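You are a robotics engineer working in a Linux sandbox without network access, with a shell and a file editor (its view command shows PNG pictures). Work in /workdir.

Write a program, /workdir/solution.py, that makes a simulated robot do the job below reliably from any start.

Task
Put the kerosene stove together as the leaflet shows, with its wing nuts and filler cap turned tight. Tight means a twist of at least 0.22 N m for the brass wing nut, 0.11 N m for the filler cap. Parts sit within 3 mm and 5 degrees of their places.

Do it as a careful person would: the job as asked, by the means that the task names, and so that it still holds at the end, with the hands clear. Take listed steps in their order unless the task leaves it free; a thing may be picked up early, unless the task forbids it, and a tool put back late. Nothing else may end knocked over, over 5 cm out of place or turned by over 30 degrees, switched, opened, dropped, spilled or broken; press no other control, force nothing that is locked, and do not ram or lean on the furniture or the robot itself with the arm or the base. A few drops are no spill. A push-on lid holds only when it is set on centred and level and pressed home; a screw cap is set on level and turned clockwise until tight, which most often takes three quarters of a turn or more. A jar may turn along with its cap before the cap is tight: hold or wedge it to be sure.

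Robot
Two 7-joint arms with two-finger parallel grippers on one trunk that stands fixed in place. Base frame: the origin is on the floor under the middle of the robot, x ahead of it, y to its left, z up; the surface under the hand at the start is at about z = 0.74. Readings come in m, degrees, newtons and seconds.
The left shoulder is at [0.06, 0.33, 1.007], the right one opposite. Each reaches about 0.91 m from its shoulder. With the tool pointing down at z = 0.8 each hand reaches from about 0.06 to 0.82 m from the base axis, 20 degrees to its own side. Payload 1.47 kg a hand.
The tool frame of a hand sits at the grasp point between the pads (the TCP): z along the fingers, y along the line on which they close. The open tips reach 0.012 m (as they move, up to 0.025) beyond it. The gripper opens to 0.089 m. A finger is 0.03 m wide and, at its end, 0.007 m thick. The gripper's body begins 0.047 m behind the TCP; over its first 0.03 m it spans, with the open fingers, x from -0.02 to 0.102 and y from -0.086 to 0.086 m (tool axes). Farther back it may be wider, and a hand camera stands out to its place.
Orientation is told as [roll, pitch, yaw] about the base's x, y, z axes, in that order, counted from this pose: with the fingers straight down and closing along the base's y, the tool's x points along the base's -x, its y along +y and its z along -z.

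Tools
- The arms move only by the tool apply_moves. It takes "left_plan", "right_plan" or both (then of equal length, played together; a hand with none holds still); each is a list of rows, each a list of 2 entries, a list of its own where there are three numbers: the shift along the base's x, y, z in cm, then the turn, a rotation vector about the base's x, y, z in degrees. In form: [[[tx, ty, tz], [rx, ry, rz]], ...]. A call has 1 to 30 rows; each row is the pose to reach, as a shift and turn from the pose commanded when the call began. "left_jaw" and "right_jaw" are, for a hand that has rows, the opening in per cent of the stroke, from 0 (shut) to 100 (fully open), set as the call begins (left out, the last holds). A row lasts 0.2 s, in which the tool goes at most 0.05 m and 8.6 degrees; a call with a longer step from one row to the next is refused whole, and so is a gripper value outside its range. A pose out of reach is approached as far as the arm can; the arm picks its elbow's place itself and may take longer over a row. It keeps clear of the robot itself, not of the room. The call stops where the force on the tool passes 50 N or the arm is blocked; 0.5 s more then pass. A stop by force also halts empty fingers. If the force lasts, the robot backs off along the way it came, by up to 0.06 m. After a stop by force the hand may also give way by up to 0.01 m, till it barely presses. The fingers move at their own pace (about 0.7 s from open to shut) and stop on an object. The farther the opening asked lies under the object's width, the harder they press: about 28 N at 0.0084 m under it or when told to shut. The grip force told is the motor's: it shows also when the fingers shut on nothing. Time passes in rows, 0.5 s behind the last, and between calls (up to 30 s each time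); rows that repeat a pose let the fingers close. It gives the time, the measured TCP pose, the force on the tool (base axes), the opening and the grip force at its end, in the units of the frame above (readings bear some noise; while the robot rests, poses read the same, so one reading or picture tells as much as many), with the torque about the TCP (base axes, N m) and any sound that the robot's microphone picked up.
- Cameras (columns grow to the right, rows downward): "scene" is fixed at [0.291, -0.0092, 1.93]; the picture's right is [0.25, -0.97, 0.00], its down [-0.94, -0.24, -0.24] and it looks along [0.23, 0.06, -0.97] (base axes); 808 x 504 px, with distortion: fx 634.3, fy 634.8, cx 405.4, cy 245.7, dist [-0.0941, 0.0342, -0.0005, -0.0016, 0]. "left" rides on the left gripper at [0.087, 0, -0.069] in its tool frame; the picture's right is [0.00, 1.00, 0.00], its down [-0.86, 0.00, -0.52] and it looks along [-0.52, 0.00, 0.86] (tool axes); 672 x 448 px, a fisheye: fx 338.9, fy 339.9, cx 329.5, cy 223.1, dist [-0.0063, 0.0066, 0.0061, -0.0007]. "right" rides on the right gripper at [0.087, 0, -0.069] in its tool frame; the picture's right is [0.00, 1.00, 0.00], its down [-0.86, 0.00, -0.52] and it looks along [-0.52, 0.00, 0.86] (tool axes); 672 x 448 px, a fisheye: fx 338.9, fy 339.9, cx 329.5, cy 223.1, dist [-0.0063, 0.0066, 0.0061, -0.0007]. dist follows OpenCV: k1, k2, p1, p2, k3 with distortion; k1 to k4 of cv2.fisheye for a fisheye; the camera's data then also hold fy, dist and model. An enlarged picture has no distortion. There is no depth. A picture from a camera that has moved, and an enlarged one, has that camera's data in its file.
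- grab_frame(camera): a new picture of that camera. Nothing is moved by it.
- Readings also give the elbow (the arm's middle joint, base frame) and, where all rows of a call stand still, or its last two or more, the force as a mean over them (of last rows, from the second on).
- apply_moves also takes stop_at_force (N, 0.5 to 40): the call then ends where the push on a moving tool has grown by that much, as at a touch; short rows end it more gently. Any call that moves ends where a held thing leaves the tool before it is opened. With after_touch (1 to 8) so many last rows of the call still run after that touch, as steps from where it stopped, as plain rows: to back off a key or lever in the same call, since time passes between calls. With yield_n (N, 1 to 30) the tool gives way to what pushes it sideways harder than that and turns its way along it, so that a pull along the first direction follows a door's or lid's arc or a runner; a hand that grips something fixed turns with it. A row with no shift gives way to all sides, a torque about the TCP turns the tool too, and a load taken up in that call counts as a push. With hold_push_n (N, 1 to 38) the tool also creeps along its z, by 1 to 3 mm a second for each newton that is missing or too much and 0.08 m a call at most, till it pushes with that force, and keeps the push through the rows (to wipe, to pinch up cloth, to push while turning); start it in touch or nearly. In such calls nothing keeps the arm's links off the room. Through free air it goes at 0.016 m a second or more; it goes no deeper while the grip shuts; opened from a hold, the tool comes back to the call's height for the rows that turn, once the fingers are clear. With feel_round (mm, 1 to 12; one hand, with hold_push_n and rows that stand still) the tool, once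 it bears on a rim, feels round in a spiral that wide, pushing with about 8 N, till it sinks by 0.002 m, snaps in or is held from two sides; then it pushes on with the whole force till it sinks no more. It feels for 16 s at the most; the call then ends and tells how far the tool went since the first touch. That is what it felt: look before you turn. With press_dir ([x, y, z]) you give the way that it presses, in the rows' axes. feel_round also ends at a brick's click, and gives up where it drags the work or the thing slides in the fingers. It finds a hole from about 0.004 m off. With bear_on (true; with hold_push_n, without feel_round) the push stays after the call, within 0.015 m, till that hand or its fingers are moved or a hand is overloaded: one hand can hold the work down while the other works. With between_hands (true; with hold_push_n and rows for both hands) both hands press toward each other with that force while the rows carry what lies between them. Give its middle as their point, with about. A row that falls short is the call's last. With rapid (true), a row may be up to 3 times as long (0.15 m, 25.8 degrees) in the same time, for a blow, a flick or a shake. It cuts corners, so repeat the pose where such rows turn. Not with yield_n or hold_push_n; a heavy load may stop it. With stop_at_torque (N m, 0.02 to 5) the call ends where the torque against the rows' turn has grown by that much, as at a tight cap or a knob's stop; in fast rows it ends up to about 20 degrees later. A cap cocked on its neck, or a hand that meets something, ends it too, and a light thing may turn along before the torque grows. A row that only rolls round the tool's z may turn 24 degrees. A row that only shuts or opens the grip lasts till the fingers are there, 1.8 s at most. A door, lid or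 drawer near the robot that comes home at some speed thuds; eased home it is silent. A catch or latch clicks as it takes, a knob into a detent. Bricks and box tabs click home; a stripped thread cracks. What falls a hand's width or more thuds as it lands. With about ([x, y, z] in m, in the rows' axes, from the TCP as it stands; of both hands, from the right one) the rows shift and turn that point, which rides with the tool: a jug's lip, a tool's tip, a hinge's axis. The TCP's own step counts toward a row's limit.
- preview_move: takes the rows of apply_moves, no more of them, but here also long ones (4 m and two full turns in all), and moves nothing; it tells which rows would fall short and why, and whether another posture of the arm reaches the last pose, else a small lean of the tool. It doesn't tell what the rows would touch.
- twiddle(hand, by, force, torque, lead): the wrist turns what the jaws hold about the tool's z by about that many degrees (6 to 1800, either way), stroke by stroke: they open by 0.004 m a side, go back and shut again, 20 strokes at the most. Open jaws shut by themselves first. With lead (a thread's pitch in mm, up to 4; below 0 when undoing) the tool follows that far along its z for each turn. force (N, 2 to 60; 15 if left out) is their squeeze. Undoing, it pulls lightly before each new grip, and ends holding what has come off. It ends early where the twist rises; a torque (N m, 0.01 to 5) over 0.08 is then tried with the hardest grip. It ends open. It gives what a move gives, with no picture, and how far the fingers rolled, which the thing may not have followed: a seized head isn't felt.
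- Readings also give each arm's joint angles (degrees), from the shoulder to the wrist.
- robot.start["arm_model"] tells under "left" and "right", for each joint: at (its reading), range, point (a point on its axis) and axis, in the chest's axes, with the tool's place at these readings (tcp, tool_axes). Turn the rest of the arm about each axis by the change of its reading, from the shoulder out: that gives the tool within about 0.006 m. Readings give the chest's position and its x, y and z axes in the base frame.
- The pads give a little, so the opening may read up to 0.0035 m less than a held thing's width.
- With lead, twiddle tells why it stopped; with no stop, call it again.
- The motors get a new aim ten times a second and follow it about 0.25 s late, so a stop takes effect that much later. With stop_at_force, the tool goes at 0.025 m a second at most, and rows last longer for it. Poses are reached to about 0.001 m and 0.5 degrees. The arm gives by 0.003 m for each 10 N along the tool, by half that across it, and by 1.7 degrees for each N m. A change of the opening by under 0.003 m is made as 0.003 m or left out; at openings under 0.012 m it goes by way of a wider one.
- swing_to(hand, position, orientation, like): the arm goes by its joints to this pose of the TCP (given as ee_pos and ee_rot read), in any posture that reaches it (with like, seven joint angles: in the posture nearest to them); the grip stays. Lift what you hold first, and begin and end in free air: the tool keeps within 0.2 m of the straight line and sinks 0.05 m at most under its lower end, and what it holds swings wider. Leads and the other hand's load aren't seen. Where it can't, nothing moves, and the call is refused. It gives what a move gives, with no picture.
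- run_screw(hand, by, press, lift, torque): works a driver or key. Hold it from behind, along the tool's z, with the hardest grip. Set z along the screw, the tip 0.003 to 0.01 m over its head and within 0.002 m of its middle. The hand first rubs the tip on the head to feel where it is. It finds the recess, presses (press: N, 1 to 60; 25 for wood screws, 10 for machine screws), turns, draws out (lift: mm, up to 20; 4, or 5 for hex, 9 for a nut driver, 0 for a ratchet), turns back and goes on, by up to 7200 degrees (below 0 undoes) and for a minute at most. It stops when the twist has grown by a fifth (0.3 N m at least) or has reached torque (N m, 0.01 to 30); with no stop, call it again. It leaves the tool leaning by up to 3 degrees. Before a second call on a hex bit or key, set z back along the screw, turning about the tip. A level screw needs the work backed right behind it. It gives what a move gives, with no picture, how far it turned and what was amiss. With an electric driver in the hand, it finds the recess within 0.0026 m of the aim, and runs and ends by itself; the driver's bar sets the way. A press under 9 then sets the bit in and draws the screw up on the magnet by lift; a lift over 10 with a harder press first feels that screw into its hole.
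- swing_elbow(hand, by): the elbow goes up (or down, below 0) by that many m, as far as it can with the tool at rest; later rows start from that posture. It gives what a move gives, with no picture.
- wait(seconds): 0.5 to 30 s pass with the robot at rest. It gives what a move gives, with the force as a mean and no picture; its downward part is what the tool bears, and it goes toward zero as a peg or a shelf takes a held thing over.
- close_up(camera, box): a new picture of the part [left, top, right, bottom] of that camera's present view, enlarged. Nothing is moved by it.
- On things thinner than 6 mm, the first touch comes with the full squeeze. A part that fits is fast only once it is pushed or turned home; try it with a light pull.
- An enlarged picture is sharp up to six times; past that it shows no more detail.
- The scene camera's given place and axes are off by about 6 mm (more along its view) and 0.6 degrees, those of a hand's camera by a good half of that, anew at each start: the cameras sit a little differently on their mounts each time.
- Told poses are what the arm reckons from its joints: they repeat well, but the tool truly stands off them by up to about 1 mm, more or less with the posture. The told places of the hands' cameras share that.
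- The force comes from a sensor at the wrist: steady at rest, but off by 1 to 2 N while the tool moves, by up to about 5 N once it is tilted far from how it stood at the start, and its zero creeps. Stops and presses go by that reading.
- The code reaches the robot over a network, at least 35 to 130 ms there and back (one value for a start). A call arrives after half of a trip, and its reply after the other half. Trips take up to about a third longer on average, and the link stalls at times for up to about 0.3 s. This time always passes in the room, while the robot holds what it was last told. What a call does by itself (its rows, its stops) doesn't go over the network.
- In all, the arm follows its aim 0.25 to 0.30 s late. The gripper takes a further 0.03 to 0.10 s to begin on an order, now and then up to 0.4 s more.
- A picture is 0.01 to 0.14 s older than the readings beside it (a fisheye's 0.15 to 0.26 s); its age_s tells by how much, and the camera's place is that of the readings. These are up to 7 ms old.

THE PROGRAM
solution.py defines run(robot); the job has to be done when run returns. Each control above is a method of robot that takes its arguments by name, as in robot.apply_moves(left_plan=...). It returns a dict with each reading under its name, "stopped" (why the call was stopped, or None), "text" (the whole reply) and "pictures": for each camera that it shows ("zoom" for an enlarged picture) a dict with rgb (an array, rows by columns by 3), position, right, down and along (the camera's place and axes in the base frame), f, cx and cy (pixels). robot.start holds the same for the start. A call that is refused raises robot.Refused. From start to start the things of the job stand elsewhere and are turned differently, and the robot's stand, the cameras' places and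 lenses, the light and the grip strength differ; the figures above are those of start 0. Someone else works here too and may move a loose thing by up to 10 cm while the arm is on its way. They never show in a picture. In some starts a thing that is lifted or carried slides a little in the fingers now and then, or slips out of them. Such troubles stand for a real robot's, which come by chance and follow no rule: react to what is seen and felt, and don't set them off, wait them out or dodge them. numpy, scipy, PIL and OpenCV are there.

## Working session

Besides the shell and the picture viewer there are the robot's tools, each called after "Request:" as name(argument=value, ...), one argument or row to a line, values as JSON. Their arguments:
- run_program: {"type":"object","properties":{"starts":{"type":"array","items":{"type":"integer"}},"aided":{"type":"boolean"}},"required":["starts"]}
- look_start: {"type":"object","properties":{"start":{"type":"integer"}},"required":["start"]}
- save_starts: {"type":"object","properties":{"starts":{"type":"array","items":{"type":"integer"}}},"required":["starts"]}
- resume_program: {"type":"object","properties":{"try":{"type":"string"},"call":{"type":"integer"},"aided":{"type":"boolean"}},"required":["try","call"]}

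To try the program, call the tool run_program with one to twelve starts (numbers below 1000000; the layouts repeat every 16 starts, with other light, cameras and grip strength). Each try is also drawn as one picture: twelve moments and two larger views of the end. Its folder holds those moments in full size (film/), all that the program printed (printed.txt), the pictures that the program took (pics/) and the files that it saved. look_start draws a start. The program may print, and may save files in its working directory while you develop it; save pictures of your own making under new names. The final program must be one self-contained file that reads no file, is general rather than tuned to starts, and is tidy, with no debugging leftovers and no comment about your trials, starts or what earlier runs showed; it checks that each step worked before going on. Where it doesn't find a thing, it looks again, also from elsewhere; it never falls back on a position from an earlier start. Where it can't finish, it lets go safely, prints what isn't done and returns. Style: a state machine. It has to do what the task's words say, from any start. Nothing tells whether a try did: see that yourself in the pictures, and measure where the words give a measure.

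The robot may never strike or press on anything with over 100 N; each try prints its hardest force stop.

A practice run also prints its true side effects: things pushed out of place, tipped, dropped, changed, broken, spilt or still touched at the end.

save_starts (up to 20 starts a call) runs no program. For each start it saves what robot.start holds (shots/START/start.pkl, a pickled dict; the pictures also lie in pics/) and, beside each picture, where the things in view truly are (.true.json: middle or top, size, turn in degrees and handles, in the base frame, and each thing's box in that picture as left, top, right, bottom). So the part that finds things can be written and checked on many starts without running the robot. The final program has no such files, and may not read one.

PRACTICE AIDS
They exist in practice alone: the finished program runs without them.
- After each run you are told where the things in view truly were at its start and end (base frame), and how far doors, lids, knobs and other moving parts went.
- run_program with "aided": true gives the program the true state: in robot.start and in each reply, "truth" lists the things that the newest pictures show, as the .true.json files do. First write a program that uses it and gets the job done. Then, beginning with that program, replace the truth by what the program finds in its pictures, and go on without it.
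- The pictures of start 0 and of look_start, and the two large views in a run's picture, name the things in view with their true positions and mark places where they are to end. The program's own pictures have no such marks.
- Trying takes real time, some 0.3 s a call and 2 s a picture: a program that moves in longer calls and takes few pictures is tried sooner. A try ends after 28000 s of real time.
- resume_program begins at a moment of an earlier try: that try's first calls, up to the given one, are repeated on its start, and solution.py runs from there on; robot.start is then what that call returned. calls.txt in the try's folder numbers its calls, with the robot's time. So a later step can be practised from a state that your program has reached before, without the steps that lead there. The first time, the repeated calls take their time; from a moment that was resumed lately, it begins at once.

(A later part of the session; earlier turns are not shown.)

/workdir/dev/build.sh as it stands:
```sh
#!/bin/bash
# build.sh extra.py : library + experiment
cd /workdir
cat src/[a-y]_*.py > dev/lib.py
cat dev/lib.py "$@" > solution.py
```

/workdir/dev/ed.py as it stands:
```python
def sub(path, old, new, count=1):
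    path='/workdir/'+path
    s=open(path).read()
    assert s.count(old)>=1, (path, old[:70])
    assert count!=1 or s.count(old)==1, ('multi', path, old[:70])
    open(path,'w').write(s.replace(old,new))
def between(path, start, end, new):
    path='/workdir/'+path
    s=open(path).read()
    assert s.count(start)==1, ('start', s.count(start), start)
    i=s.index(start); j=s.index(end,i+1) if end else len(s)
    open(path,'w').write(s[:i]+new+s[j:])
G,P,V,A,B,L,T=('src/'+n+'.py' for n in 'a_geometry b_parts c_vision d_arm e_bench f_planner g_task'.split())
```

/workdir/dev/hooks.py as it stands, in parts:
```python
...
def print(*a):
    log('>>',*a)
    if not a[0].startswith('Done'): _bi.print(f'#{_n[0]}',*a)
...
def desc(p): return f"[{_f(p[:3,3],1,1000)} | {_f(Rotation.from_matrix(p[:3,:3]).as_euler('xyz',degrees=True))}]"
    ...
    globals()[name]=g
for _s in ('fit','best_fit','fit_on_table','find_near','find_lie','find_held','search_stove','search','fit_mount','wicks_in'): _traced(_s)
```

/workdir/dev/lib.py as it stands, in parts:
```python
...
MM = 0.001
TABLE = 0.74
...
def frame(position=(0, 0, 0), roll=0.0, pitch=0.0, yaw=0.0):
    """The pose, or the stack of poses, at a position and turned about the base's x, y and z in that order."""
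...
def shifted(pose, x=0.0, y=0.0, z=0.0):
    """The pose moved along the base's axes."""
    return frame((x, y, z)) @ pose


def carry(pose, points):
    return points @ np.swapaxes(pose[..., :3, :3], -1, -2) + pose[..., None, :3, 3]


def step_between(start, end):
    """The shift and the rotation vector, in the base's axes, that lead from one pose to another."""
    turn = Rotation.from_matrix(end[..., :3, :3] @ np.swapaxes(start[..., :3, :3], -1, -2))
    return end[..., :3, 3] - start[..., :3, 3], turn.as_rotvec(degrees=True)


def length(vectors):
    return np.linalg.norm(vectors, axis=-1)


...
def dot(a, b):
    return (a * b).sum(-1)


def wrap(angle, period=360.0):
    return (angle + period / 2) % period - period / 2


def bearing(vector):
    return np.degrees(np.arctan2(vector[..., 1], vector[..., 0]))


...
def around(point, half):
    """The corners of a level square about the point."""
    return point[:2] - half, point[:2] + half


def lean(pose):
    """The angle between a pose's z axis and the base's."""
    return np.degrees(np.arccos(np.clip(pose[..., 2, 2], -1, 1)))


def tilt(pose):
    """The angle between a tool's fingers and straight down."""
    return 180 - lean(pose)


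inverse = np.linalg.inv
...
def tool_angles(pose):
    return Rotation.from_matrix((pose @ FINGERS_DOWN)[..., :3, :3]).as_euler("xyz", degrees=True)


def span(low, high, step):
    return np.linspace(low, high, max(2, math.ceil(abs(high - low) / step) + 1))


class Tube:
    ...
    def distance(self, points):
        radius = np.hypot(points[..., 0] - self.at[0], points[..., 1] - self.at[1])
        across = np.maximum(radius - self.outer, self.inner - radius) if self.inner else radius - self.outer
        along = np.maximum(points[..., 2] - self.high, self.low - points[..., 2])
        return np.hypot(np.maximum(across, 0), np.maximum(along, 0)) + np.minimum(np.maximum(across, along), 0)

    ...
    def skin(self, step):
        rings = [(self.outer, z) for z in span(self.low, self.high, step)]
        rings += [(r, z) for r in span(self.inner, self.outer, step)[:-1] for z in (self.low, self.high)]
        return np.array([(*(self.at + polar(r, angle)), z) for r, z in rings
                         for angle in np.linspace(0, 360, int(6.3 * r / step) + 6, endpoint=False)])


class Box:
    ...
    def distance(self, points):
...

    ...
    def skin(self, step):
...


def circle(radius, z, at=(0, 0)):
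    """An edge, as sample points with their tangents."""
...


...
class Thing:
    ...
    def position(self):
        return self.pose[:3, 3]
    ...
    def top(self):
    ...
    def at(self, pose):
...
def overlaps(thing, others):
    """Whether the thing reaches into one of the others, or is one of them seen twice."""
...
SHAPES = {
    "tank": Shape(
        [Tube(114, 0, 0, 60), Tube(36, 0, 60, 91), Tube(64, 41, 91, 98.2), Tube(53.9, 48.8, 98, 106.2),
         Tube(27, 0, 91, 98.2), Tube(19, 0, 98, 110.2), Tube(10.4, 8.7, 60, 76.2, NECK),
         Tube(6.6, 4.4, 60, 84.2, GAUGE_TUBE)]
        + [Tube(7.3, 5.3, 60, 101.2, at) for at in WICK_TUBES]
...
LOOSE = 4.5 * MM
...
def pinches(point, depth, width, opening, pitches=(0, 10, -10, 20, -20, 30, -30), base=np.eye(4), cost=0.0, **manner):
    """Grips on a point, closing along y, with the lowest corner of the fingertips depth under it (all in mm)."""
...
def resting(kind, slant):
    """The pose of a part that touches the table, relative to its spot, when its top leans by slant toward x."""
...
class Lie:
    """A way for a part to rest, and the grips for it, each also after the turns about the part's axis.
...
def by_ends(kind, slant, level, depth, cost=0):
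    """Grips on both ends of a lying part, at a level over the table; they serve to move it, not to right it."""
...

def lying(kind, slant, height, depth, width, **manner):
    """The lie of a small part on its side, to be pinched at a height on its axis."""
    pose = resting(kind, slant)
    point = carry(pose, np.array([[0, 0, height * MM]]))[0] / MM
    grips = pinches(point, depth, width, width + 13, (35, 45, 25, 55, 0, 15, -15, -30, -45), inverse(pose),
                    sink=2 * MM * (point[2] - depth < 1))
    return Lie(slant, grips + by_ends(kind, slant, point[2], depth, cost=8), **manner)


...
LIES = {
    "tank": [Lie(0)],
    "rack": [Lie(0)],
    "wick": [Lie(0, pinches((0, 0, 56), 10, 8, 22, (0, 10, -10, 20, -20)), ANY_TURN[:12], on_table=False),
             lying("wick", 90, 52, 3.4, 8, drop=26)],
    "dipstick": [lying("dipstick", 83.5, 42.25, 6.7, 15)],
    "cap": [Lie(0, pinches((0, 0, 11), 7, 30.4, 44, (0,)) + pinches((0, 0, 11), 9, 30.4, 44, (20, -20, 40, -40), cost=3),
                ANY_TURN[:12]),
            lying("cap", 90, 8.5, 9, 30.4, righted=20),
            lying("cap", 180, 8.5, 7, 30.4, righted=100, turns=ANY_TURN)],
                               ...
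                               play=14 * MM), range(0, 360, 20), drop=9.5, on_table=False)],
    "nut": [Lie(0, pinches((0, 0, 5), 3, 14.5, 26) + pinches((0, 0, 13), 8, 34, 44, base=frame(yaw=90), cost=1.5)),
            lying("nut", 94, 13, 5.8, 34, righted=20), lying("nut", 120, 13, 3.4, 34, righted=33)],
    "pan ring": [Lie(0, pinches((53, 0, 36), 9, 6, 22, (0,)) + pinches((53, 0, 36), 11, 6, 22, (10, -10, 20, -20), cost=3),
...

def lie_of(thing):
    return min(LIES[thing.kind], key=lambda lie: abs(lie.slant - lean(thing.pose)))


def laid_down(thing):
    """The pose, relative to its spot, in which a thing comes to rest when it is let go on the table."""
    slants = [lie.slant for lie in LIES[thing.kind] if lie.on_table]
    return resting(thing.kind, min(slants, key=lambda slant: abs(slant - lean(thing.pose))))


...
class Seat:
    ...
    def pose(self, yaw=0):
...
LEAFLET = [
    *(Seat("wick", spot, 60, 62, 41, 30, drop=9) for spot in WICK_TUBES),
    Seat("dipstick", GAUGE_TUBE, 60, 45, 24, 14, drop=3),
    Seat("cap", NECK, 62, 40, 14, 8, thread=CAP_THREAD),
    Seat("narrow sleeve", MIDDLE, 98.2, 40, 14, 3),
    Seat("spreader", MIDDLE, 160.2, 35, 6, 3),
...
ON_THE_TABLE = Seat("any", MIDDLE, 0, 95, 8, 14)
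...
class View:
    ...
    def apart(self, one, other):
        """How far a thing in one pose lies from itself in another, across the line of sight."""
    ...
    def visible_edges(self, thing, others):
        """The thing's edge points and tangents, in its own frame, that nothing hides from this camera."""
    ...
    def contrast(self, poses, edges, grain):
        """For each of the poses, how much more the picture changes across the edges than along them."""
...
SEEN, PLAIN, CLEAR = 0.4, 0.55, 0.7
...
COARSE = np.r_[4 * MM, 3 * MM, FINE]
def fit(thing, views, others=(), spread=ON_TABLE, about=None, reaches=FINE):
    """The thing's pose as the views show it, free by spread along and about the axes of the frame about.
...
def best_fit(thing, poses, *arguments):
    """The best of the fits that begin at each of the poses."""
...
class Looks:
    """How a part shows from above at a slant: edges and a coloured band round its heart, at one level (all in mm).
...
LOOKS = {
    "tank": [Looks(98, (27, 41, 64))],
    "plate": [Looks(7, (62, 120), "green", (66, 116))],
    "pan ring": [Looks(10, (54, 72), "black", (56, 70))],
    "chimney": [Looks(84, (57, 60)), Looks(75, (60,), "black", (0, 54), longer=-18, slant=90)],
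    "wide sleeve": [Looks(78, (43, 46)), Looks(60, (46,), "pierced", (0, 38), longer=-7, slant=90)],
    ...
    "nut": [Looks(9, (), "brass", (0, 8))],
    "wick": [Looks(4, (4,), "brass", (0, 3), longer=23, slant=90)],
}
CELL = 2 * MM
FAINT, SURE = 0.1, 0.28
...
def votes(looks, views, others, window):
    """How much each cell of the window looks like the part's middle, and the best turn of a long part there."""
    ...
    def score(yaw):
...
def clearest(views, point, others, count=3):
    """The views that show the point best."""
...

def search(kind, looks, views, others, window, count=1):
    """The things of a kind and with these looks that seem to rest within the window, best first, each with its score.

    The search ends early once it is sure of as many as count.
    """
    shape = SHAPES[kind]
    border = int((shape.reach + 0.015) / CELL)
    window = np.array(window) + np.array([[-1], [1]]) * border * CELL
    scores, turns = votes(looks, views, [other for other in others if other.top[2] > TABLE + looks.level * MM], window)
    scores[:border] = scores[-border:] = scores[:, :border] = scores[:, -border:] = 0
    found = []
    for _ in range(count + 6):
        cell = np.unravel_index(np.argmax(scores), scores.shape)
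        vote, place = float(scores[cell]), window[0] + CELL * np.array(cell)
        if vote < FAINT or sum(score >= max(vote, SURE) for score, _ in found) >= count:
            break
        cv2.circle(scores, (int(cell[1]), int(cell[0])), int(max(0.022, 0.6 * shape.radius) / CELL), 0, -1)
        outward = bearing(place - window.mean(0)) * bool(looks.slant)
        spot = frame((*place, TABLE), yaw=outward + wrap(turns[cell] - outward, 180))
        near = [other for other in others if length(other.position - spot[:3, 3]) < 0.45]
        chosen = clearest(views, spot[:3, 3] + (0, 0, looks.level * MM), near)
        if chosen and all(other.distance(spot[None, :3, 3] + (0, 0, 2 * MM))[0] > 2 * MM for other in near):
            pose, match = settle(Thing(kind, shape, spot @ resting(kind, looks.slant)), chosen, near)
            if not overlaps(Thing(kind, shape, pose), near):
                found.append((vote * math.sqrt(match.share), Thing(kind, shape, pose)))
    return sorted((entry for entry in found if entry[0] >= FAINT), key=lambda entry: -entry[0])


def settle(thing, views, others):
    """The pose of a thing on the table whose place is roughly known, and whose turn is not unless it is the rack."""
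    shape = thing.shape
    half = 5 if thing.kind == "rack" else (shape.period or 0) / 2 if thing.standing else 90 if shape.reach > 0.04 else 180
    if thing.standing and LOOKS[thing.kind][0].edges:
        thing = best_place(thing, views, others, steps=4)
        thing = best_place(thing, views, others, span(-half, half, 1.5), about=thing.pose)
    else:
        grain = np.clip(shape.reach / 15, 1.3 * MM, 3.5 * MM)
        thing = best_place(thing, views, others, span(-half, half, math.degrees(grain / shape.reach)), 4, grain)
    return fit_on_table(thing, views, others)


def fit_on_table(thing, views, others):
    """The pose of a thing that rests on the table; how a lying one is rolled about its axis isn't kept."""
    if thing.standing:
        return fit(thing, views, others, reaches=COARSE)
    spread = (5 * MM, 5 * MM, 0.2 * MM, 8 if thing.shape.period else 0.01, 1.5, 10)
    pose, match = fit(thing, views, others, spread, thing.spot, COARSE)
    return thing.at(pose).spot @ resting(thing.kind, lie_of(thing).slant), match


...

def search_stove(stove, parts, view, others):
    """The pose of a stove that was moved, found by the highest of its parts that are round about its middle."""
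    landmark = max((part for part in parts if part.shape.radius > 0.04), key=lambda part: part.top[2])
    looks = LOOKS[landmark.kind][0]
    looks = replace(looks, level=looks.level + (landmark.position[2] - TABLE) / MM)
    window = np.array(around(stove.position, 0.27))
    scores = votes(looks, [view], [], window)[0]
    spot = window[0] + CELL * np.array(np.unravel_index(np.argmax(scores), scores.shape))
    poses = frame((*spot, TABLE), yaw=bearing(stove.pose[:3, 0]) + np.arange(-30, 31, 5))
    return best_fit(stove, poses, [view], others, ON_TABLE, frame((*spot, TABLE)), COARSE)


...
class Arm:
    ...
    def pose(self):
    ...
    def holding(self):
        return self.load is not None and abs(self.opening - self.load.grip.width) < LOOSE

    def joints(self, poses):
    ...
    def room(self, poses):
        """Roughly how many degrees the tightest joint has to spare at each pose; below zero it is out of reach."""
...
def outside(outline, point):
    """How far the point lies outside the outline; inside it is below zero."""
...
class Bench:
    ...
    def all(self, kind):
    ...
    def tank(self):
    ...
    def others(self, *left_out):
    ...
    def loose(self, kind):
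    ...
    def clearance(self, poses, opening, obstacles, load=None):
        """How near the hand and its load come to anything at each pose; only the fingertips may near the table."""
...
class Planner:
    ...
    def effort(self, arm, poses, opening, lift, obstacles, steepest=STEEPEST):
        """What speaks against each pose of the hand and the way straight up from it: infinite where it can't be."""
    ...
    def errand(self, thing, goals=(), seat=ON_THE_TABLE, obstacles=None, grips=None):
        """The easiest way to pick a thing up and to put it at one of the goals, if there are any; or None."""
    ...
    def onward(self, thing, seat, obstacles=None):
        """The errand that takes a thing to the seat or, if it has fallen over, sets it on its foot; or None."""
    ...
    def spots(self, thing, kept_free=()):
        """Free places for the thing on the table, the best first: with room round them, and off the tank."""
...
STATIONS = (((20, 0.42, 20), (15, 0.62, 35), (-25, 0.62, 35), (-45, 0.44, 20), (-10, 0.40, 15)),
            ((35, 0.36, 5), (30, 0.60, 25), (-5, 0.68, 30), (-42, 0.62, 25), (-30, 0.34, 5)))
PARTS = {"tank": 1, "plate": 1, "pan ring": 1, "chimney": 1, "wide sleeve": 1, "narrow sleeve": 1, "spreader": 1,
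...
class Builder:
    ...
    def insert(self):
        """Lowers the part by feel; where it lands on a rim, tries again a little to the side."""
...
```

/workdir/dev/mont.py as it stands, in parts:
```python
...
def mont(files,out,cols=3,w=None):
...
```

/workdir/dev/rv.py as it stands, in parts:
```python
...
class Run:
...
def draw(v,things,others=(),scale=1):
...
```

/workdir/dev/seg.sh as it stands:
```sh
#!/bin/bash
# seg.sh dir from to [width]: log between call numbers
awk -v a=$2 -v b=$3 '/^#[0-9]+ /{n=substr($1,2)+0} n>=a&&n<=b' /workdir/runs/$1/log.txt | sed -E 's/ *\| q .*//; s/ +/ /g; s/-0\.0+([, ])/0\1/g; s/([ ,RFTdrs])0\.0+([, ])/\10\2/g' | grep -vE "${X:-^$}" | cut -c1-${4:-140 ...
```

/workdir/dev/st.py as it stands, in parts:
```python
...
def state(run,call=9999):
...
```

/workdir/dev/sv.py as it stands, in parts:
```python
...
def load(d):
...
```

```bash
cd /workdir/dev; X='search|review' ./seg.sh 047_start89 40 68 130 | grep -vE "^#|^==" ; X='^$' ./seg.sh 047_start89 220 232 150; X='^$' ./seg.sh 047_start94 254 259 150;  python mont.py /tmp/m.png 3 520 ../runs/047_start89/o006*guide* ../runs/047_start89/o006*stove* ../runs/047_start89/film/09*
```

```text
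 mount [575.4,200.5,739.5 | 0,0.1,-90.1] [-3.7,-0.3,1.5 | -0.2,0,-0.3] M(0.82,6874)
 find_near take_stock rack M(0.43,363) d-1.1,-1.3,-0.1 r0,0,0 s-0.3
 wicks ['406,578', '408,546', '410,514', '412,482', '415,450', '417,418']
 errand wick left seat 0.8 0,0,-86 -> 0,-0,90 cpu 0
 find_near fetch wick M(0.95,57) d0.4,-1.2,0 r0,0,0 s-0.1
 fit look_at_stove tank M(0.77,922) d1.8,-2.0,0 r0,0,0.2 s0.3
 find_held look_at_load wick M(0.93,62) d-1.1,-0.3,-0.3 r-0.4,-0.3,0 s0.3
 fit look_at_guide tank M(0.40,180) d-0.6,0.1,0 r0,0,0 s-0.0
TRY wick 1.5 0 8 home [575.8,164.1,910.9 | -179.5,-0.2,-90.0]
#220 t547 l11 jaw=100 P738.1,269.4,1100.2 R0,30.0,174.8 F0.1,-0.2,0 T0.05,0,0.01 w88.9/0
#222 t550 l12 jaw=100 P520.3,-85.6,1100.2 R0,24.9,137.8 F0.2,-0.1,0.3 T0.04,0.03,-0.01 w88.9/0
#224 t553 l9 jaw=100 P354.1,159.8,1100.6 R0.1,5.2,149.8 F-0.3,-0.1,0.1 T0.03,-0.04,-0.01 w88.9/0
#226 t556 l10 P347.9,446.4,1160.1 R0.3,-0.1,-158.0 F0.2,-0.6,0.1 T0.10,0.03,0 w88.9/0
#227 t558 rswing_to P370.7,-329.9,1159.7 R-0.1,0,-179.8 F-0.1,0.6,-0.5 T-0.07,0,-0.02 w88.9/0
#228 t560 r8 jaw=100 P354.6,-536.3,1099.8 R0,5.1,145.1 F-0.1,0.6,0.1 T-0.08,-0.02,-0.01 w88.9/0
#230 t561 r8 jaw=100 P453.0,-582.3,1100.1 R0.1,13.3,146.8 F-0.5,0.5,-0.1 T-0.07,-0.07,-0.01 w88.9/0 the force on the tool pass
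>> Setback: the right hand was stopped on its way (stopped in row 5 (right hand): the force on the tool passed its limit at 50 N (the readings are fro
== recover plate real 610
#231 t562 r1 jaw=100 P452.9,-582.1,1099.9 R0,13.2,146.9 F-0.7,0.7,-0.2 T-0.10,-0.10,-0.01 w88.9/0
#232 t564 r5 P452.9,-582.1,1160.0 R0,13.3,146.9 F-0.6,0.7,-0.8 T-0.12,-0.11,-0.02 w88.9/0
== plan plate real 612
>> Looking again for the plate.
== seek plate real 612
#254 t580 l10 P347.2,446.7,1160.0 R0.2,-0.2,-158.2 F0.2,0,0.1 T0.04,0.01,0 w89.0/0
#255 t582 rswing_to P370.0,-329.9,1159.7 R0.1,0.1,179.9 F-0.2,-0.7,-0.2 T0.11,0,-0.01 w41.9/0
#256 t584 r8 jaw=100 P354.6,-537.0,1099.4 R0,4.9,145.0 F-0.2,-0.4,0 T0.07,-0.01,0.01 w89.0/0
#258 t586 r8 jaw=100 P494.5,-588.8,1102.4 R1.2,18.8,145.7 F-0.1,0.1,-0.2 T0.01,0,0.01 w89.0/0 the force on the tool pass
>> Setback: the right hand was stopped on its way (stopped in row 6 (right hand): the force on the tool passed its limit at 50 N (the readings are fro
== recover plate real 620
#259 t587 r1 jaw=100 P495.1,-588.4,1102.4 R0.9,18.8,146.0 F-0.6,2.1,-0.4 T-0.08,-0.05,-0.16 w89.0/0
```

View /tmp/m.png

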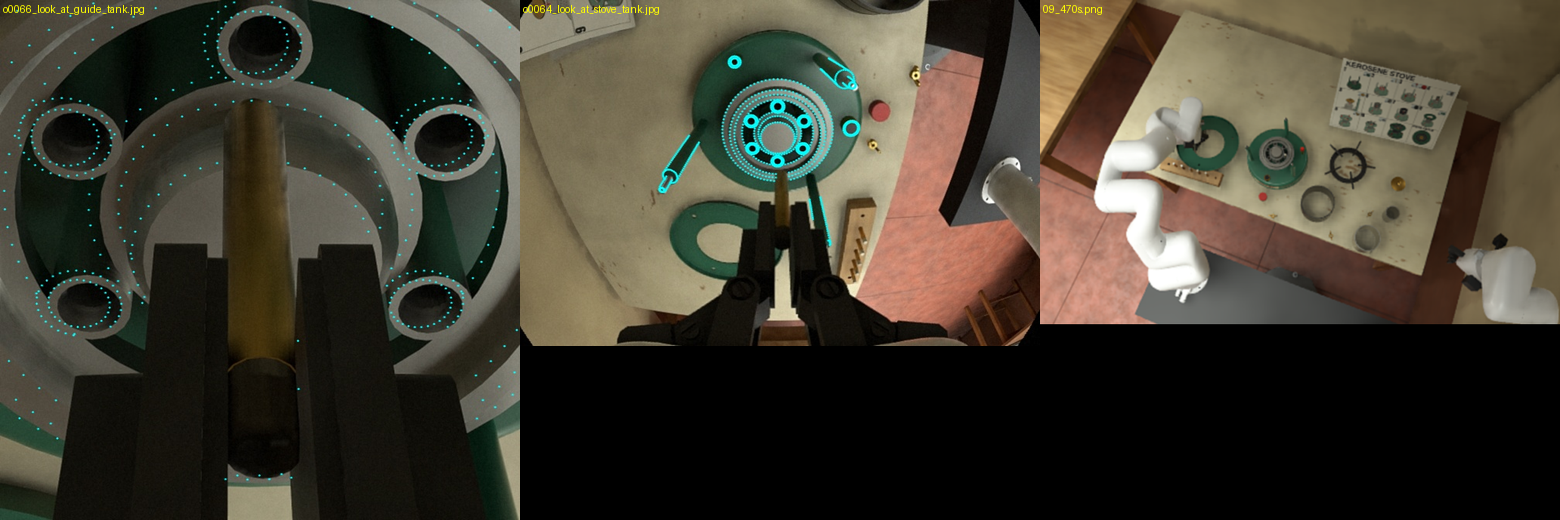

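```bash
cd /workdir/dev; cat > v_.py <<'E'
from st import *
b=state('046_start92'); B=b.bench; P=b.planner
w=B.loose('wick')[0]; seat=b.seats[0]
print(seat.spot, bearing(B.tank.pose[:3,0]), B.tank.position, carry(B.tank.pose,seat.pose()[None,:3,3]))
e=P.errand(w); print('pick',e and (e.arm.side,e.effort,tool_angles(w.pose@e.grip.pose)))
print('onward',P.onward(w,seat))
sp=P.spots(w); print(len(sp))
lie=lie_of(w); s2=replace(seat,drop=lie.drop,inside=lie.drop+3.5)
goals=B.tank.pose@s2.pose(np.array(s2.yaws))
for g in lie.grips[:18]:
    ps=shifted(goals@g.pose,z=s2.rest)
    print(tilt(w.pose@g.pose).round(),tilt(ps[0]).round(),[ (a.side, P.effort(a,ps,g.release,0.036,B.others(w)).min().round(1), (a.room(ps)>0).sum()) for a in b.arms], (B.clearance(ps,g.release,B.others(w))*1000).max().round(1), (B.clearance(ps,g.release,B.others(w))>MM).sum())
E
python v_.py
```

```text
(17.000000000000004, -29.444863728670914) -82.81073882186685 [0.545 0.227 0.74 ] [[0.517 0.206 0.8  ]]
pick None
onward None
21
35.0 55.0 [('left', np.float64(6.0), np.int64(16)), ('right', np.float64(6.8), np.int64(7))] 8.3 5
35.0 125.0 [('left', np.float64(inf), np.int64(4)), ('right', np.float64(inf), np.int64(0))] -972.5 0
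45.0 45.0 [('left', np.float64(3.0), np.int64(22)), ('right', np.float64(3.8), np.int64(11))] 10.4 5
45.0 135.0 [('left', np.float64(inf), np.int64(4)), ('right', np.float64(inf), np.int64(0))] -972.5 0
25.0 65.0 [('left', np.float64(inf), np.int64(14)), ('right', np.float64(inf), np.int64(5))] 7.4 5
25.0 115.0 [('left', np.float64(inf), np.int64(4)), ('right', np.float64(inf), np.int64(0))] -972.5 0
55.0 35.0 [('left', np.float64(0.5), np.int64(22)), ('right', np.float64(1.0), np.int64(10))] 13.2 8
55.0 145.0 [('left', np.float64(inf), np.int64(4)), ('right', np.float64(inf), np.int64(0))] -972.5 0
0.0 90.0 [('left', np.float64(inf), np.int64(10)), ('right', np.float64(inf), np.int64(3))] -0.3 0
0.0 90.0 [('left', np.float64(inf), np.int64(6)), ('right', np.float64(inf), np.int64(3))] 12.7 4
15.0 75.0 [('left', np.float64(inf), np.int64(14)), ('right', np.float64(inf), np.int64(4))] 9.0 4
15.0 105.0 [('left', np.float64(inf), np.int64(4)), ('right', np.float64(inf), np.int64(1))] 3.9 2
15.0 105.0 [('left', np.float64(inf), np.int64(12)), ('right', np.float64(inf), np.int64(1))] -24.9 0
15.0 75.0 [('left', np.float64(inf), np.int64(10)), ('right', np.float64(inf), np.int64(4))] 9.0 5
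30.0 120.0 [('left', np.float64(inf), np.int64(12)), ('right', np.float64(inf), np.int64(0))] -972.5 0
30.0 60.0 [('left', np.float64(8.9), np.int64(16)), ('right', np.float64(8.4), np.int64(6))] 7.7 5
45.0 135.0 [('left', np.float64(inf), np.int64(12)), ('right', np.float64(inf), np.int64(0))] -972.5 0
45.0 45.0 [('left', np.float64(4.5), np.int64(16)), ('right', np.float64(3.8), np.int64(10))] 10.4 5
```

```bash
cd /workdir/dev; cat > v_.py <<'E'
from st import *
b=state('046_start92'); B=b.bench; P=b.planner
w=B.loose('wick')[0]; print(w.position,w.top)
lie=lie_of(w)
for g in lie.grips:
    p=(w.pose@g.pose)[None]
    c={o.kind:round(min(B.clearance(shifted(p,z=h),g.opening,[o])[0] for h in (0,.025,.05,.08,.11))*1000,1) for o in B.others(w)}
    base=round(B.clearance(p,g.opening,[])[0]*1000,1)
    print(round(g.width*1000),tool_angles(p[0]).round(),[int(a.room(p)[0]) for a in b.arms],base,{k:float(v) for k,v in c.items() if v<min(base,3)})
rack=B.all('rack')[0]; print(outside(B.outline,rack.position),P.errand(w,obstacles=B.others(w,rack)) is not None)
E
python v_.py | sed 's/np.float64//g'
```

```text
[0.434 0.367 0.744] [0.412 0.311 0.744]
8 [   0.   35. -111.] [9, -2] 26.7 {'tank': -15.4}
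8 [ 0. 35. 69.] [0, -71] 26.7 {'tank': -7.2}
8 [   0.   45. -111.] [0, -13] 22.0 {'tank': -20.2}
8 [ 0. 45. 69.] [-4, -89] 22.0 {'tank': -6.3, 'rack': -1.4}
8 [   0.   25. -111.] [18, 10] 30.0 {'tank': -11.9}
8 [ 0. 25. 69.] [7, -52] 30.0 {'tank': -8.5}
8 [   0.   55. -111.] [-8, -38] 16.5 {'tank': -23.4}
8 [-0. 55. 69.] [-7, -105] 16.5 {'tank': -2.1, 'rack': -3.5}
8 [   0.   -0. -111.] [11, -8] 30.0 {'tank': -10.0}
8 [ 0. -0. 69.] [11, -20] 30.0 {'tank': -10.0}
8 [   0.   15. -111.] [11, 15] 30.0 {'tank': -10.0}
8 [ 0. 15. 69.] [16, -33] 30.0 {'tank': -9.9}
8 [  -0.  -15. -111.] [23, -33] 30.0 {'tank': -9.9}
8 [ -0. -15.  69.] [11, -18] 30.0 {'tank': -10.0}
8 [   0.  -30. -111.] [35, -61] 19.1 {'tank': -9.2}
8 [  0. -30.  69.] [22, -6] 19.1 {'tank': -13.5}
8 [   0.  -45. -111.] [45, -89] -972.5 {}
8 [  0. -45.  69.] [25, 1] -972.5 {}
60 [  0.  -0. -21.] [-5, -17] 30.0 {}
60 [  0.  -0. 159.] [11, -17] 30.0 {'tank': -7.3}
60 [ -0.  10. -21.] [-11, -19] 30.0 {'tank': -7.7}
60 [  0.  10. 159.] [-1, -15] 30.0 {'tank': -8.2}
60 [  0. -10. -21.] [-1, -15] 30.0 {}
60 [  0. -10. 159.] [25, -19] 30.0 {'tank': -4.1}
60 [  0.  20. -21.] [-15, -22] 30.0 {'tank': -7.8}
60 [  0.  20. 159.] [-1, -14] 30.0 {'tank': -6.6}
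60 [ -0. -20. -21.] [-1, -14] 30.0 {}
60 [  0. -20. 159.] [38, -22] 30.0 {'tank': -17.2}
60 [  0.  30. -21.] [-17, -27] 27.2 {'tank': -8.6}
60 [  0.  30. 159.] [-9, -15] 27.2 {'tank': -4.2}
60 [  0. -30. -21.] [-9, -15] 15.7 {}
60 [  0. -30. 159.] [49, -27] 15.7 {'tank': -31.9}
-0.04890894241836962 False
```

```bash
cd /workdir/dev; cat mockf.py; cat conf.py | head -40; cat reg.py | head -40
```

```text
# planner on fallen parts
from mock import *
def fall(b,th,rng,lie):
    B=b.bench
    for _ in range(200):
        yaw=rng.uniform(0,360); d=rng.uniform(0,0.05)+th.shape.reach*0.8
        p=frame((*(th.position[:2]+polar(d,yaw)),TABLE),yaw=yaw+rng.uniform(-30,30))@resting(th.kind,lie.slant)
        if all(o.distance(th.at(p).skin).min()>0.001 for o in B.others(th)) and outside(B.outline,th.at(p).middle)<0.03: th.pose=p; B.holders.pop(th,None); return True
def top(B,th,f):
    im=np.full((400,640,3),255,np.uint8); px=lambda p:np.int32(np.c_[(0.7-p[:,1])*500,(0.9-p[:,0])*500])
    cv2.polylines(im,[px(B.outline)],True,(200,200,200))
    for x in B.things: cv2.polylines(im,[px(footprint(x))],True,(0,0,255) if x is th else (0,0,0))
    for a in B.arms: cv2.circle(im,tuple(px(a.shoulder[None])[0].tolist()),5,(255,0,0))
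    cv2.imwrite(f,im)
for s in map(int,sys.argv[1:]):
    b=layout(s); B=b.bench; rng=np.random.default_rng(s+int(os.environ.get('SEED',0))); out=[]; done=set()
    kinds=os.environ.get('K','wick,cap,narrow sleeve,spreader,wide sleeve,chimney,nut').split(',')
    while (e:=b.planner.fetch_tank_near()): B.put(e.thing,e.goal)
    while b.seats:
        seat=b.seats.pop(0); th=B.loose(seat.kind)[0]
        if seat.kind in kinds and (seat.kind not in done or seat.kind=='nut') and fall(b,th,rng,LIES[seat.kind][rng.integers(1,len(LIES[seat.kind]))]):
            done.add(seat.kind); o=f'{th.kind[:4]}{lean(th.pose):.0f}:'; t0=time.time()
            hid=[x for x in B.loose(seat.kind) if x is not th]; loose=B.loose; B.loose=lambda k:[x for x in loose(k) if x not in hid]
            for n in range(6):
                try: e=b.planner.next_errand(seat)
                except Trouble as t: o+=' FAIL'; top(B,th,f'/tmp/f{s}_{len(out)}.png'); pickle.dump(([(x.kind,x.pose,x in B.holders and B.holders[x].kind) for x in B.things],B.things.index(th)),open(f'/tmp/f{s}_{len(out)}.pk','wb')); break
                o+=f" {'' if e.thing is th else e.thing.kind[:4]+':'}{e.arm.side[0]}{e.effort:.0f}/{180-lean(e.thing.pose@e.grip.pose):.0f}>{180-lean(e.goal@e.grip.pose):.0f}={lean(e.goal):.0f}"
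                if e.seat is not ON_THE_TABLE: break
                B.put(e.thing,e.goal)
                if abs(lean(e.goal)-lie_of(e.thing).slant)>3: e.thing.pose=e.thing.spot@laid_down(e.thing)
            B.loose=loose; out.append(o+f' ({time.time()-t0:.0f}s)')
        th.pose=B.tank.pose@seat.pose(); B.holders[th]=B.tank
    print(s,' |'.join(out),flush=True)
from rv import *
import warnings; warnings.simplefilter('ignore')
exec(open('/workdir/dev/hooks.py').read().split('class _U')[1].split('def save')[0].join(['import pickle as _pk\nclass _U','']))
for name in sys.argv[1:]:
    R=Run(name); n=0; cands=[]; pk=sorted(glob.glob(R.d+'/p0*.pkl')); fresh=True
    for l in R.log:
        m=re.match(r'#(\d+) ',l)
        if m: n=int(m[1])
        m=re.match(r'\s*search discover ([a-z ]+?) [\d.]+ \[(.*)\]',l)
        if m:
            if fresh or (cands and cands[0][1]!=m[1]): cands=[]
            fresh=False; cands=sorted(cands+[(-float(s),m[1],p) for s,p in re.findall(r"\(([\d.]+), '\[(.*?)\]'\)",m[2])])
        if 'find_lie confirm' in l and n>60:
            fresh=True; views=[R.view(c) for c in [c for c in R.calls if c<=n+1][-2:]]
            u=_U(open([p for p in pk if int(p[-8:-4])<=n][-1],'rb')); u.robot=None; b,_=u.load()
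            s,kind,p=min(cands,key=lambda c:length(views[0].project(Thing(c[1],SHAPES[c[1]],pose_of(c[2])).middle)-views[0].size/2))
            t=Thing(kind,SHAPES[kind],pose_of(p)); others=[o for o in b.bench.things if o.kind!=kind]
            t.pose,m=find_lie(t,views,others)
            print(n,kind,-s,(t.middle*1000).round(),f'{lean(t.pose):.0f}',f'{m.share:.2f}',[f'{fit_on_table(t,[v],others)[1].share:.2f}' for v in views],[f'{find_near(t.at(t.spot@resting(kind,x.slant)),views,others)[1].share:.2f}' for x in LIES[kind] if x.on_table])
# survey regression against the logs of old runs
from rv import *
import time
for name in sys.argv[1:]:
    R=Run(name); views=R.survey(); t0=time.time(); old={}
    for l in R.log:
        m=re.match(r'\s*search \S+ ([a-z ]+?)(?: [\d.]+)? \[(.*)\]',l)
        if m and m[1] not in old: old[m[1]]=[(float(s),pose_of(p)) for s,p in re.findall(r"\(([\d.]+), '\[(.*?)\]'\)",m[2])]
    raw=R.survey()
    for v in raw: v.pose=v.told
    s,t=search('tank',LOOKS['tank'][0],raw,[],WORKSPACE)[0]
    out=[f'tank {s:.2f} d{length(t.position-R.tank[:3,3])*1000:.0f} r{wrap(bearing(t.pose[:3,0])-bearing(R.tank[:3,0])):.0f}']
    things=[t.at(R.tank)]
    for kind in list(PARTS)[1:-1]:
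        f=search(kind,LOOKS[kind][0],views,things,WORKSPACE,PARTS[kind]); o=kind[:5]
        for s,t in f[:PARTS[kind]]:
            so,p=min(old.get(kind) or [(0,np.eye(4))],key=lambda e:length(e[1][:3,3]-t.position))
            ax=2 if kind=='dipstick' else 0
            r=wrap(bearing(t.pose[:3,ax])-bearing(p[:3,ax]),t.shape.period or 360) if t.shape.period or ax else 0
            d=length(t.position-p[:3,3])*1000
            o+=f' {s:.2f}'+(f'/{so:.2f}' if abs(s-so)>0.04 else '')+(f' D{d:.0f}' if d>1.5 else '')+(f' R{r:.0f}' if abs(r)>4 else ''); things.append(t)
        if len(f)>PARTS[kind]: o+=f' ({f[PARTS[kind]][0]:.2f})'
        out.append(o)
    print(name,f'{time.time()-t0:.0f}s',' | '.join(out),flush=True)
    pickle.dump([(t.kind,t.pose) for t in things],open(f'/workdir/dev/layout{name.split("start")[1]}.pk','wb'))
```

```bash
cd /workdir; cat > /tmp/ed1.py <<'E'
import sys; sys.path.insert(0,'/workdir/dev')
from ed import *
# stations
sub(T,"((35, 0.36, 5), (30, 0.60, 25), (-5, 0.68, 30)","((24, 0.35, 5), (15, 0.53, 25), (-5, 0.68, 30)")
# parts
sub(P,'''def lying(kind, slant, height, depth, width, **manner):
    """The lie of a small part on its side, to be pinched at a height on its axis."""
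    pose = resting(kind, slant)
    point = carry(pose, np.array([[0, 0, height * MM]]))[0] / MM
    grips = pinches(point, depth, width, width + 13, (35, 45, 25, 55, 0, 15, -15, -30, -45), inverse(pose),
                    sink=2 * MM * (point[2] - depth < 1))
    return Lie(slant, grips + by_ends(kind, slant, point[2], depth, cost=8), **manner)
''','''def lying(kind, slant, heights, depth, width, **manner):
    """The lie of a small part on its side, to be pinched at the first of the heights on its axis, or in need at any."""
    pose = resting(kind, slant)
    points = carry(pose, np.outer(heights, (0, 0, MM))) / MM
    level = points[0, 2]
    grips = pinches(points[0], depth, width, width + 13, (35, 45, 25, 55, 0, 15, -15, -30, -45), inverse(pose),
                    sink=2 * MM * (level - depth < 1))
    depth = min(depth, level - 1.5)
    for point in points:
        grips += pinches(point, depth, width, width + 8, (0, 15, -15, 30, -30), inverse(pose), cost=7)
    return Lie(slant, grips + by_ends(kind, slant, level, depth, cost=8), **manner)
''')
sub(P,'''ANY_TURN[:12], on_table=False),
             lying("wick", 90, 52, 3.4, 8, drop=26)]''','''ANY_TURN[:12]),
             lying("wick", 90, (52, 30, 4), 3.4, 8, drop=26)]''')
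sub(P,'''    "nut": [Lie(0, pinches((0, 0, 5), 3, 14.5, 26) + pinches((0, 0, 13), 8, 34, 44, base=frame(yaw=90), cost=1.5)),''',
'''    "nut": [Lie(0, pinches((0, 0, 5), 3, 14.5, 26) + pinches((0, 0, 13), 8, 34, 44, base=frame(yaw=90), cost=1.5)
                + pinches((0, 0, 14), 3, 3.8, 13, (0,), cost=6)),''')
sub(P,'''def lie_of(thing):
    return min(LIES[thing.kind], key=lambda lie: abs(lie.slant - lean(thing.pose)))
''','''def lie_of(thing):
    aloft = thing.position[2] > TABLE + 0.05
    return min(LIES[thing.kind], key=lambda lie: abs(lie.slant - lean(thing.pose)) + 10 * (aloft and lie.on_table))


def perched(thing):
    """Whether a thing rests on another or leans on one."""
    return thing.skin[:, 2].min() > TABLE + 1.5 * MM or abs(lie_of(thing).slant - lean(thing.pose)) > 3
''')
# vision
sub(V,'''    "wick": [Looks(4, (4,), "brass", (0, 3), longer=23, slant=90)],
}''','''    "wick": [Looks(26, (), "brass", (0, 4)), Looks(4, (4,), "brass", (0, 3), longer=23, slant=90)],
}
LEDGES = {"tank": 60, "rack": 32, "plate": 2.5, "pan ring": 0, "chimney": 0, "wide sleeve": 0}''')
between(V,"def search(kind","def settle(",'''def search(kind, looks, views, others, window, count=1, ledge=None):
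    """The things of a kind and with these looks that seem to rest within the window, best first, each with its score.

    They rest in the open on the table, or at the height of a ledge. The search ends once it is sure of count things.
    """
    shape, floor = SHAPES[kind], ledge or TABLE
    looks = replace(looks, level=looks.level + (floor - TABLE) / MM)
    border = int((shape.reach + 0.015) / CELL)
    window = np.array(window) + np.array([[-1], [1]]) * border * CELL
    higher = [other for other in others if other.top[2] > TABLE + looks.level * MM and not ledge]
    scores, turns = votes(looks, views, higher, window)
    scores[:border] = scores[-border:] = scores[:, :border] = scores[:, -border:] = 0
    found = []
    for _ in range(count + (3 if ledge else 6)):
        cell = np.unravel_index(np.argmax(scores), scores.shape)
        vote, place = float(scores[cell]), window[0] + CELL * np.array(cell)
        if vote < FAINT or sum(score >= max(vote, SURE) for score, _ in found) >= count:
            break
        cv2.circle(scores, (int(cell[1]), int(cell[0])), int(max(0.022, 0.6 * shape.radius) / CELL), 0, -1)
        outward = bearing(place - window.mean(0)) * bool(looks.slant)
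        spot = frame((*place, floor), yaw=outward + wrap(turns[cell] - outward, 180))
        near = [other for other in others if length(other.position - spot[:3, 3]) < 0.45]
        chosen = clearest(views, np.r_[place, TABLE + looks.level * MM], near)
        if chosen and all(other.distance(spot[None, :3, 3] + (0, 0, 3 * MM))[0] > 2 * MM for other in near):
            pose, match = settle(Thing(kind, shape, spot @ resting(kind, looks.slant)), chosen, near)
            if not overlaps(Thing(kind, shape, pose), near):
                found.append((vote * math.sqrt(match.share), Thing(kind, shape, pose)))
    return sorted((entry for entry in found if entry[0] >= FAINT), key=lambda entry: -entry[0])


''')
between(V,"def fit_on_table(","def search_stove(",'''def fit_at_rest(thing, views, others):
    """The pose of a thing at rest, whose height is known; how a lying one is rolled about its axis isn't kept."""
    if thing.standing or perched(thing):
        return fit(thing, views, others, reaches=COARSE)
    spread = (5 * MM, 5 * MM, 0.2 * MM, 8 if thing.shape.period else 0.01, 1.5, 10)
    pose, match = fit(thing, views, others, spread, thing.spot, COARSE)
    return thing.at(pose).spot @ resting(thing.kind, lie_of(thing).slant), match


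def find_near(thing, views, others):
    """The pose of a thing that rests within some millimetres of where it is thought to be."""
    pose, match = fit_at_rest(thing, views, others)
    settled, better = settle(thing.at(pose), views, others)
    spun = thing.kind == "tank" and length(step_between(pose, settled)[1]) > 45
    return (settled, better) if better.share > match.share + 0.03 and not spun else (pose, match)


def find_lie(thing, views, others):
    """The pose of a thing that rests about where it is thought to be, on whichever of its sides, or askew."""
    spot = shifted(thing.spot, z=thing.skin[:, 2].min() - TABLE)
    poses = [thing.pose] + [spot @ resting(thing.kind, lie.slant)
                            for lie in LIES[thing.kind] if lie.on_table and lie is not lie_of(thing)]
    pose, match = max((find_near(thing.at(pose), views, others) for pose in poses),
                      key=lambda fitted: fitted[1].share ** 2 * fitted[1].count)
    if match.share < CLEAR and any(other.distance(thing.skin).min() < 0.01 for other in others):
        askew, better = find_askew(thing.at(pose), views, others)
        if better.share > match.share + 0.15:
            return askew, better
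    return pose, match


def likeliest(thing, poses, views, others, grain):
    """Those ten of the poses in which the thing's edges lie on the most contrast."""
    scores = np.zeros(len(poses))
    for view in views:
        edges = view.visible_edges(thing, others)
        if len(edges):
            scores += view.contrast(poses, edges[::1 + len(edges) // 200], grain)
    return poses[np.argsort(-scores)[:10]]


def find_askew(thing, views, others):
    """The pose of a thing that leans on another or is caught on it, a little over where it is thought to be."""
    most, aside = math.degrees(min(0.5, 0.016 / thing.shape.reach)), span(-9, 9, 3)
    x, y, z, roll, pitch = np.array(list(itertools.product(aside, aside, span(0, 21, 3), *[span(-1, 1, 0.34)] * 2))).T
    middle = frame(thing.middle)
    poses = middle @ frame(np.c_[x, y, z] * MM, most * roll, most * pitch) @ inverse(middle) @ thing.pose
    spread = (4 * MM, 4 * MM, 4 * MM, most / 2, most / 2, 5)
    return best_fit(thing, likeliest(thing, poses, views, others, 3 * MM), views, others, spread, middle, COARSE)


def find_held(thing, view, others, pads):
    """The pose of a thing between the pads: about as it was taken, unless the view shows that it has slid or drooped."""
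    def slid(xs, zs, rolls, pitches):
        x, z, roll, pitch = np.array(list(itertools.product(xs, zs, rolls, pitches))).T
        return pads @ frame(np.c_[x, 0 * x, z] * MM, roll, pitch) @ inverse(pads) @ thing.pose

    def best_of(starts):
        other, better = best_fit(thing, starts, [view], others, (2 * MM, 0.5 * MM, 3 * MM, 2, 8, 2), pads, COARSE)
        differs = better.share > match.share + 0.15 and view.apart(thing, thing.at(other)) > MM
        return (other, better) if differs else (pose, match)

    pose, match = fit(thing, [view], others, (0.7 * MM, 0.5 * MM, 0.5 * MM, 1.5, 1.5, 1), pads)
    shift, turn = step_between(thing.pose, pose)
    if match.share < CLEAR + 0.1 or length(shift) > 1.5 * MM:
        sunk, better = best_fit(thing, slid([0], (2, 5, 8), [0], [0]), [view], others,
                                (0.3 * MM, 0.5 * MM, 3 * MM, 1.5, 1.5, 1), pads)
        if better.share > match.share - 0.03 and dot(sunk[:3, 3] - thing.position, pads[:3, 2]) > 1.5 * MM:
            pose, match = sunk, better
    if match.share < CLEAR + 0.1 or length(shift) > 2.5 * MM or length(turn) > 3:
        pitches = span(-16, 16, 8)
        pose, match = best_of([*slid((0, -4, 4), [0], [0], pitches), *slid([0], [5], [0], pitches)])
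    if match.share < PLAIN + 0.05 and match.shown:
        poses = slid(span(-14, 14, 2), span(-2, 10, 2), span(-12, 12, 2), span(-27, 27, 2.5))
        pose, match = best_of(likeliest(thing, poses, [view], others, 2 * MM))
    return pose, match


''')
sub(V,"return fit_on_table(thing, views, others)","return fit_at_rest(thing, views, others)")
sub(T,"fit_on_table","fit_at_rest",2)
sub('dev/hooks.py',"'fit_on_table'","'fit_at_rest','find_askew'")
sub(V,'"""The pose of a thing on the table whose place is roughly known','"""The pose of a thing at rest whose place is roughly known')
# arm
sub(A,'''        return self.load is not None and abs(self.opening - self.load.grip.width) < LOOSE
''','''        """Whether the load is still between the fingers, as it was taken or by another of its grips."""
        if not self.load or self.opening < 1.5 * MM:
            return False
        others = [grip.width for grip in LIES[self.load.thing.kind][0].grips]
        return abs(self.opening - self.load.grip.width) < LOOSE or any(abs(self.opening - width) < MM for width in others)
''')
E
python /tmp/ed1.py; dev/build.sh dev/hooks.py; cd dev; cat > held.py <<'E'
# find_held on the logged in-hand views, old against new
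from rv import *
import warnings; warnings.simplefilter('ignore')
import pickle as _pk, lib
class U(_pk.Unpickler):
    def persistent_load(s,p): return getattr(lib,p[1]) if p[0]=='c' else SHAPES[p[1]] if p[0]=='s' else (LEAFLET+[ON_THE_TABLE])[p[1]] if p[0]=='l' else None
def bench(R,n): return U(open([p for p in sorted(glob.glob(R.d+'/p0*.pkl')) if int(p[-8:-4])<=n][-1],'rb')).load()[0]
E
cat > v_.py <<'E'
from held import *
import time
R=Run('046_start90'); b=bench(R,215); B=b.bench
for cs in ((164,166,168),range(184,205,2)):
    views=[R.view(c) for c in cs if c in R.calls]
    for looks in LOOKS['wick']:
        print(looks.slant,[(round(s,2),t.position.round(3)) for s,t in search('wick',looks,views,B.things,around(np.array([.478,.241]),0.2))])
t=Thing('wick',SHAPES['wick'],frame((.459,.27,TABLE))); p,m=find_lie(t,[R.view(160),R.view(162)],B.things); print(desc(p),m)
R=Run('046_start95'); b=bench(R,475); B=b.bench; views=[R.view(c) for c in (420,422,424)]
for o in B.things:
    if o.kind in LEDGES:
        t0=time.time()
        f=search('nut',LOOKS['nut'][0],views,B.things,around(o.position,o.shape.radius),1,o.position[2]+LEDGES[o.kind]*MM)
        print(o.kind,[(round(s,2),desc(t.pose)) for s,t in f],round(time.time()-t0,1))
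        if o.kind=='plate' and f:
            t=f[0][1]; p,m=find_lie(t,views,B.things); print(desc(p),m); ims=[draw(views[0],[t.at(p)],B.things,2)]
R=Run('046_start98'); b=bench(R,412); B=b.bench; pl=B.all('plate')[0]; views=[R.view(c) for c in (457,459)]
t0=time.time(); p,m=find_askew(pl.at(B.tank.pose@LEAFLET[12].pose()),views,B.others(pl)); print(desc(p),m,time.time()-t0)
mont(ims+[draw(views[0],[pl.at(p)],B.others(pl))],'/tmp/m.png',2,700)
E
python v_.py
```

```text
0 [(0.49, array([0.46, 0.27, 0.74]))]
90 [(0.15, array([0.69, 0.09, 0.74])), (0.12, array([0.48, 0.27, 0.74])), (0.1, array([0.46, 0.27, 0.74]))]
0 [(0.38, array([0.46, 0.27, 0.74]))]
90 [(0.26, array([0.69, 0.07, 0.74])), (0.11, array([0.3 , 0.02, 0.74])), (0.1, array([0.46, 0.3 , 0.74]))]
[[461.1 267.5 740.1] | [0. 0. 0.]] Match(share=0.8411764705882353, count=143, shown=170)
tank [] 0.6
plate [(0.48, '[[666.3  93.6 931.6] | [ -0.    0.  -54.3]]'), (0.4, '[[534.7  89.  931.6] | [ -0.   0. -70.]]'), (0.4, '[[551.5  61.2 931.6] | [ 0.   0.  21.3]]')] 2.1
[[660.8 102.1 939.1] | [94.  0. 34.]] Match(share=0.4020100502512563, count=160, shown=398)
pan ring [] 0.0
chimney [] 0.0
wide sleeve [] 0.0
rack [(0.4, '[[418.7 445.9 771.2] | [ -0.    0.  -93.2]]'), (0.32, '[[417.6 429.3 771.2] | [ 0.   0.  85.5]]'), (0.24, '[[418.8 342.5 771.2] | [ 0.  -0.  89.4]]')] 1.1
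[[614.2 110.9 936.3] | [  -4.2    7.2 -176.3]] Match(share=0.686046511627907, count=649, shown=946) 4.927718639373779
```

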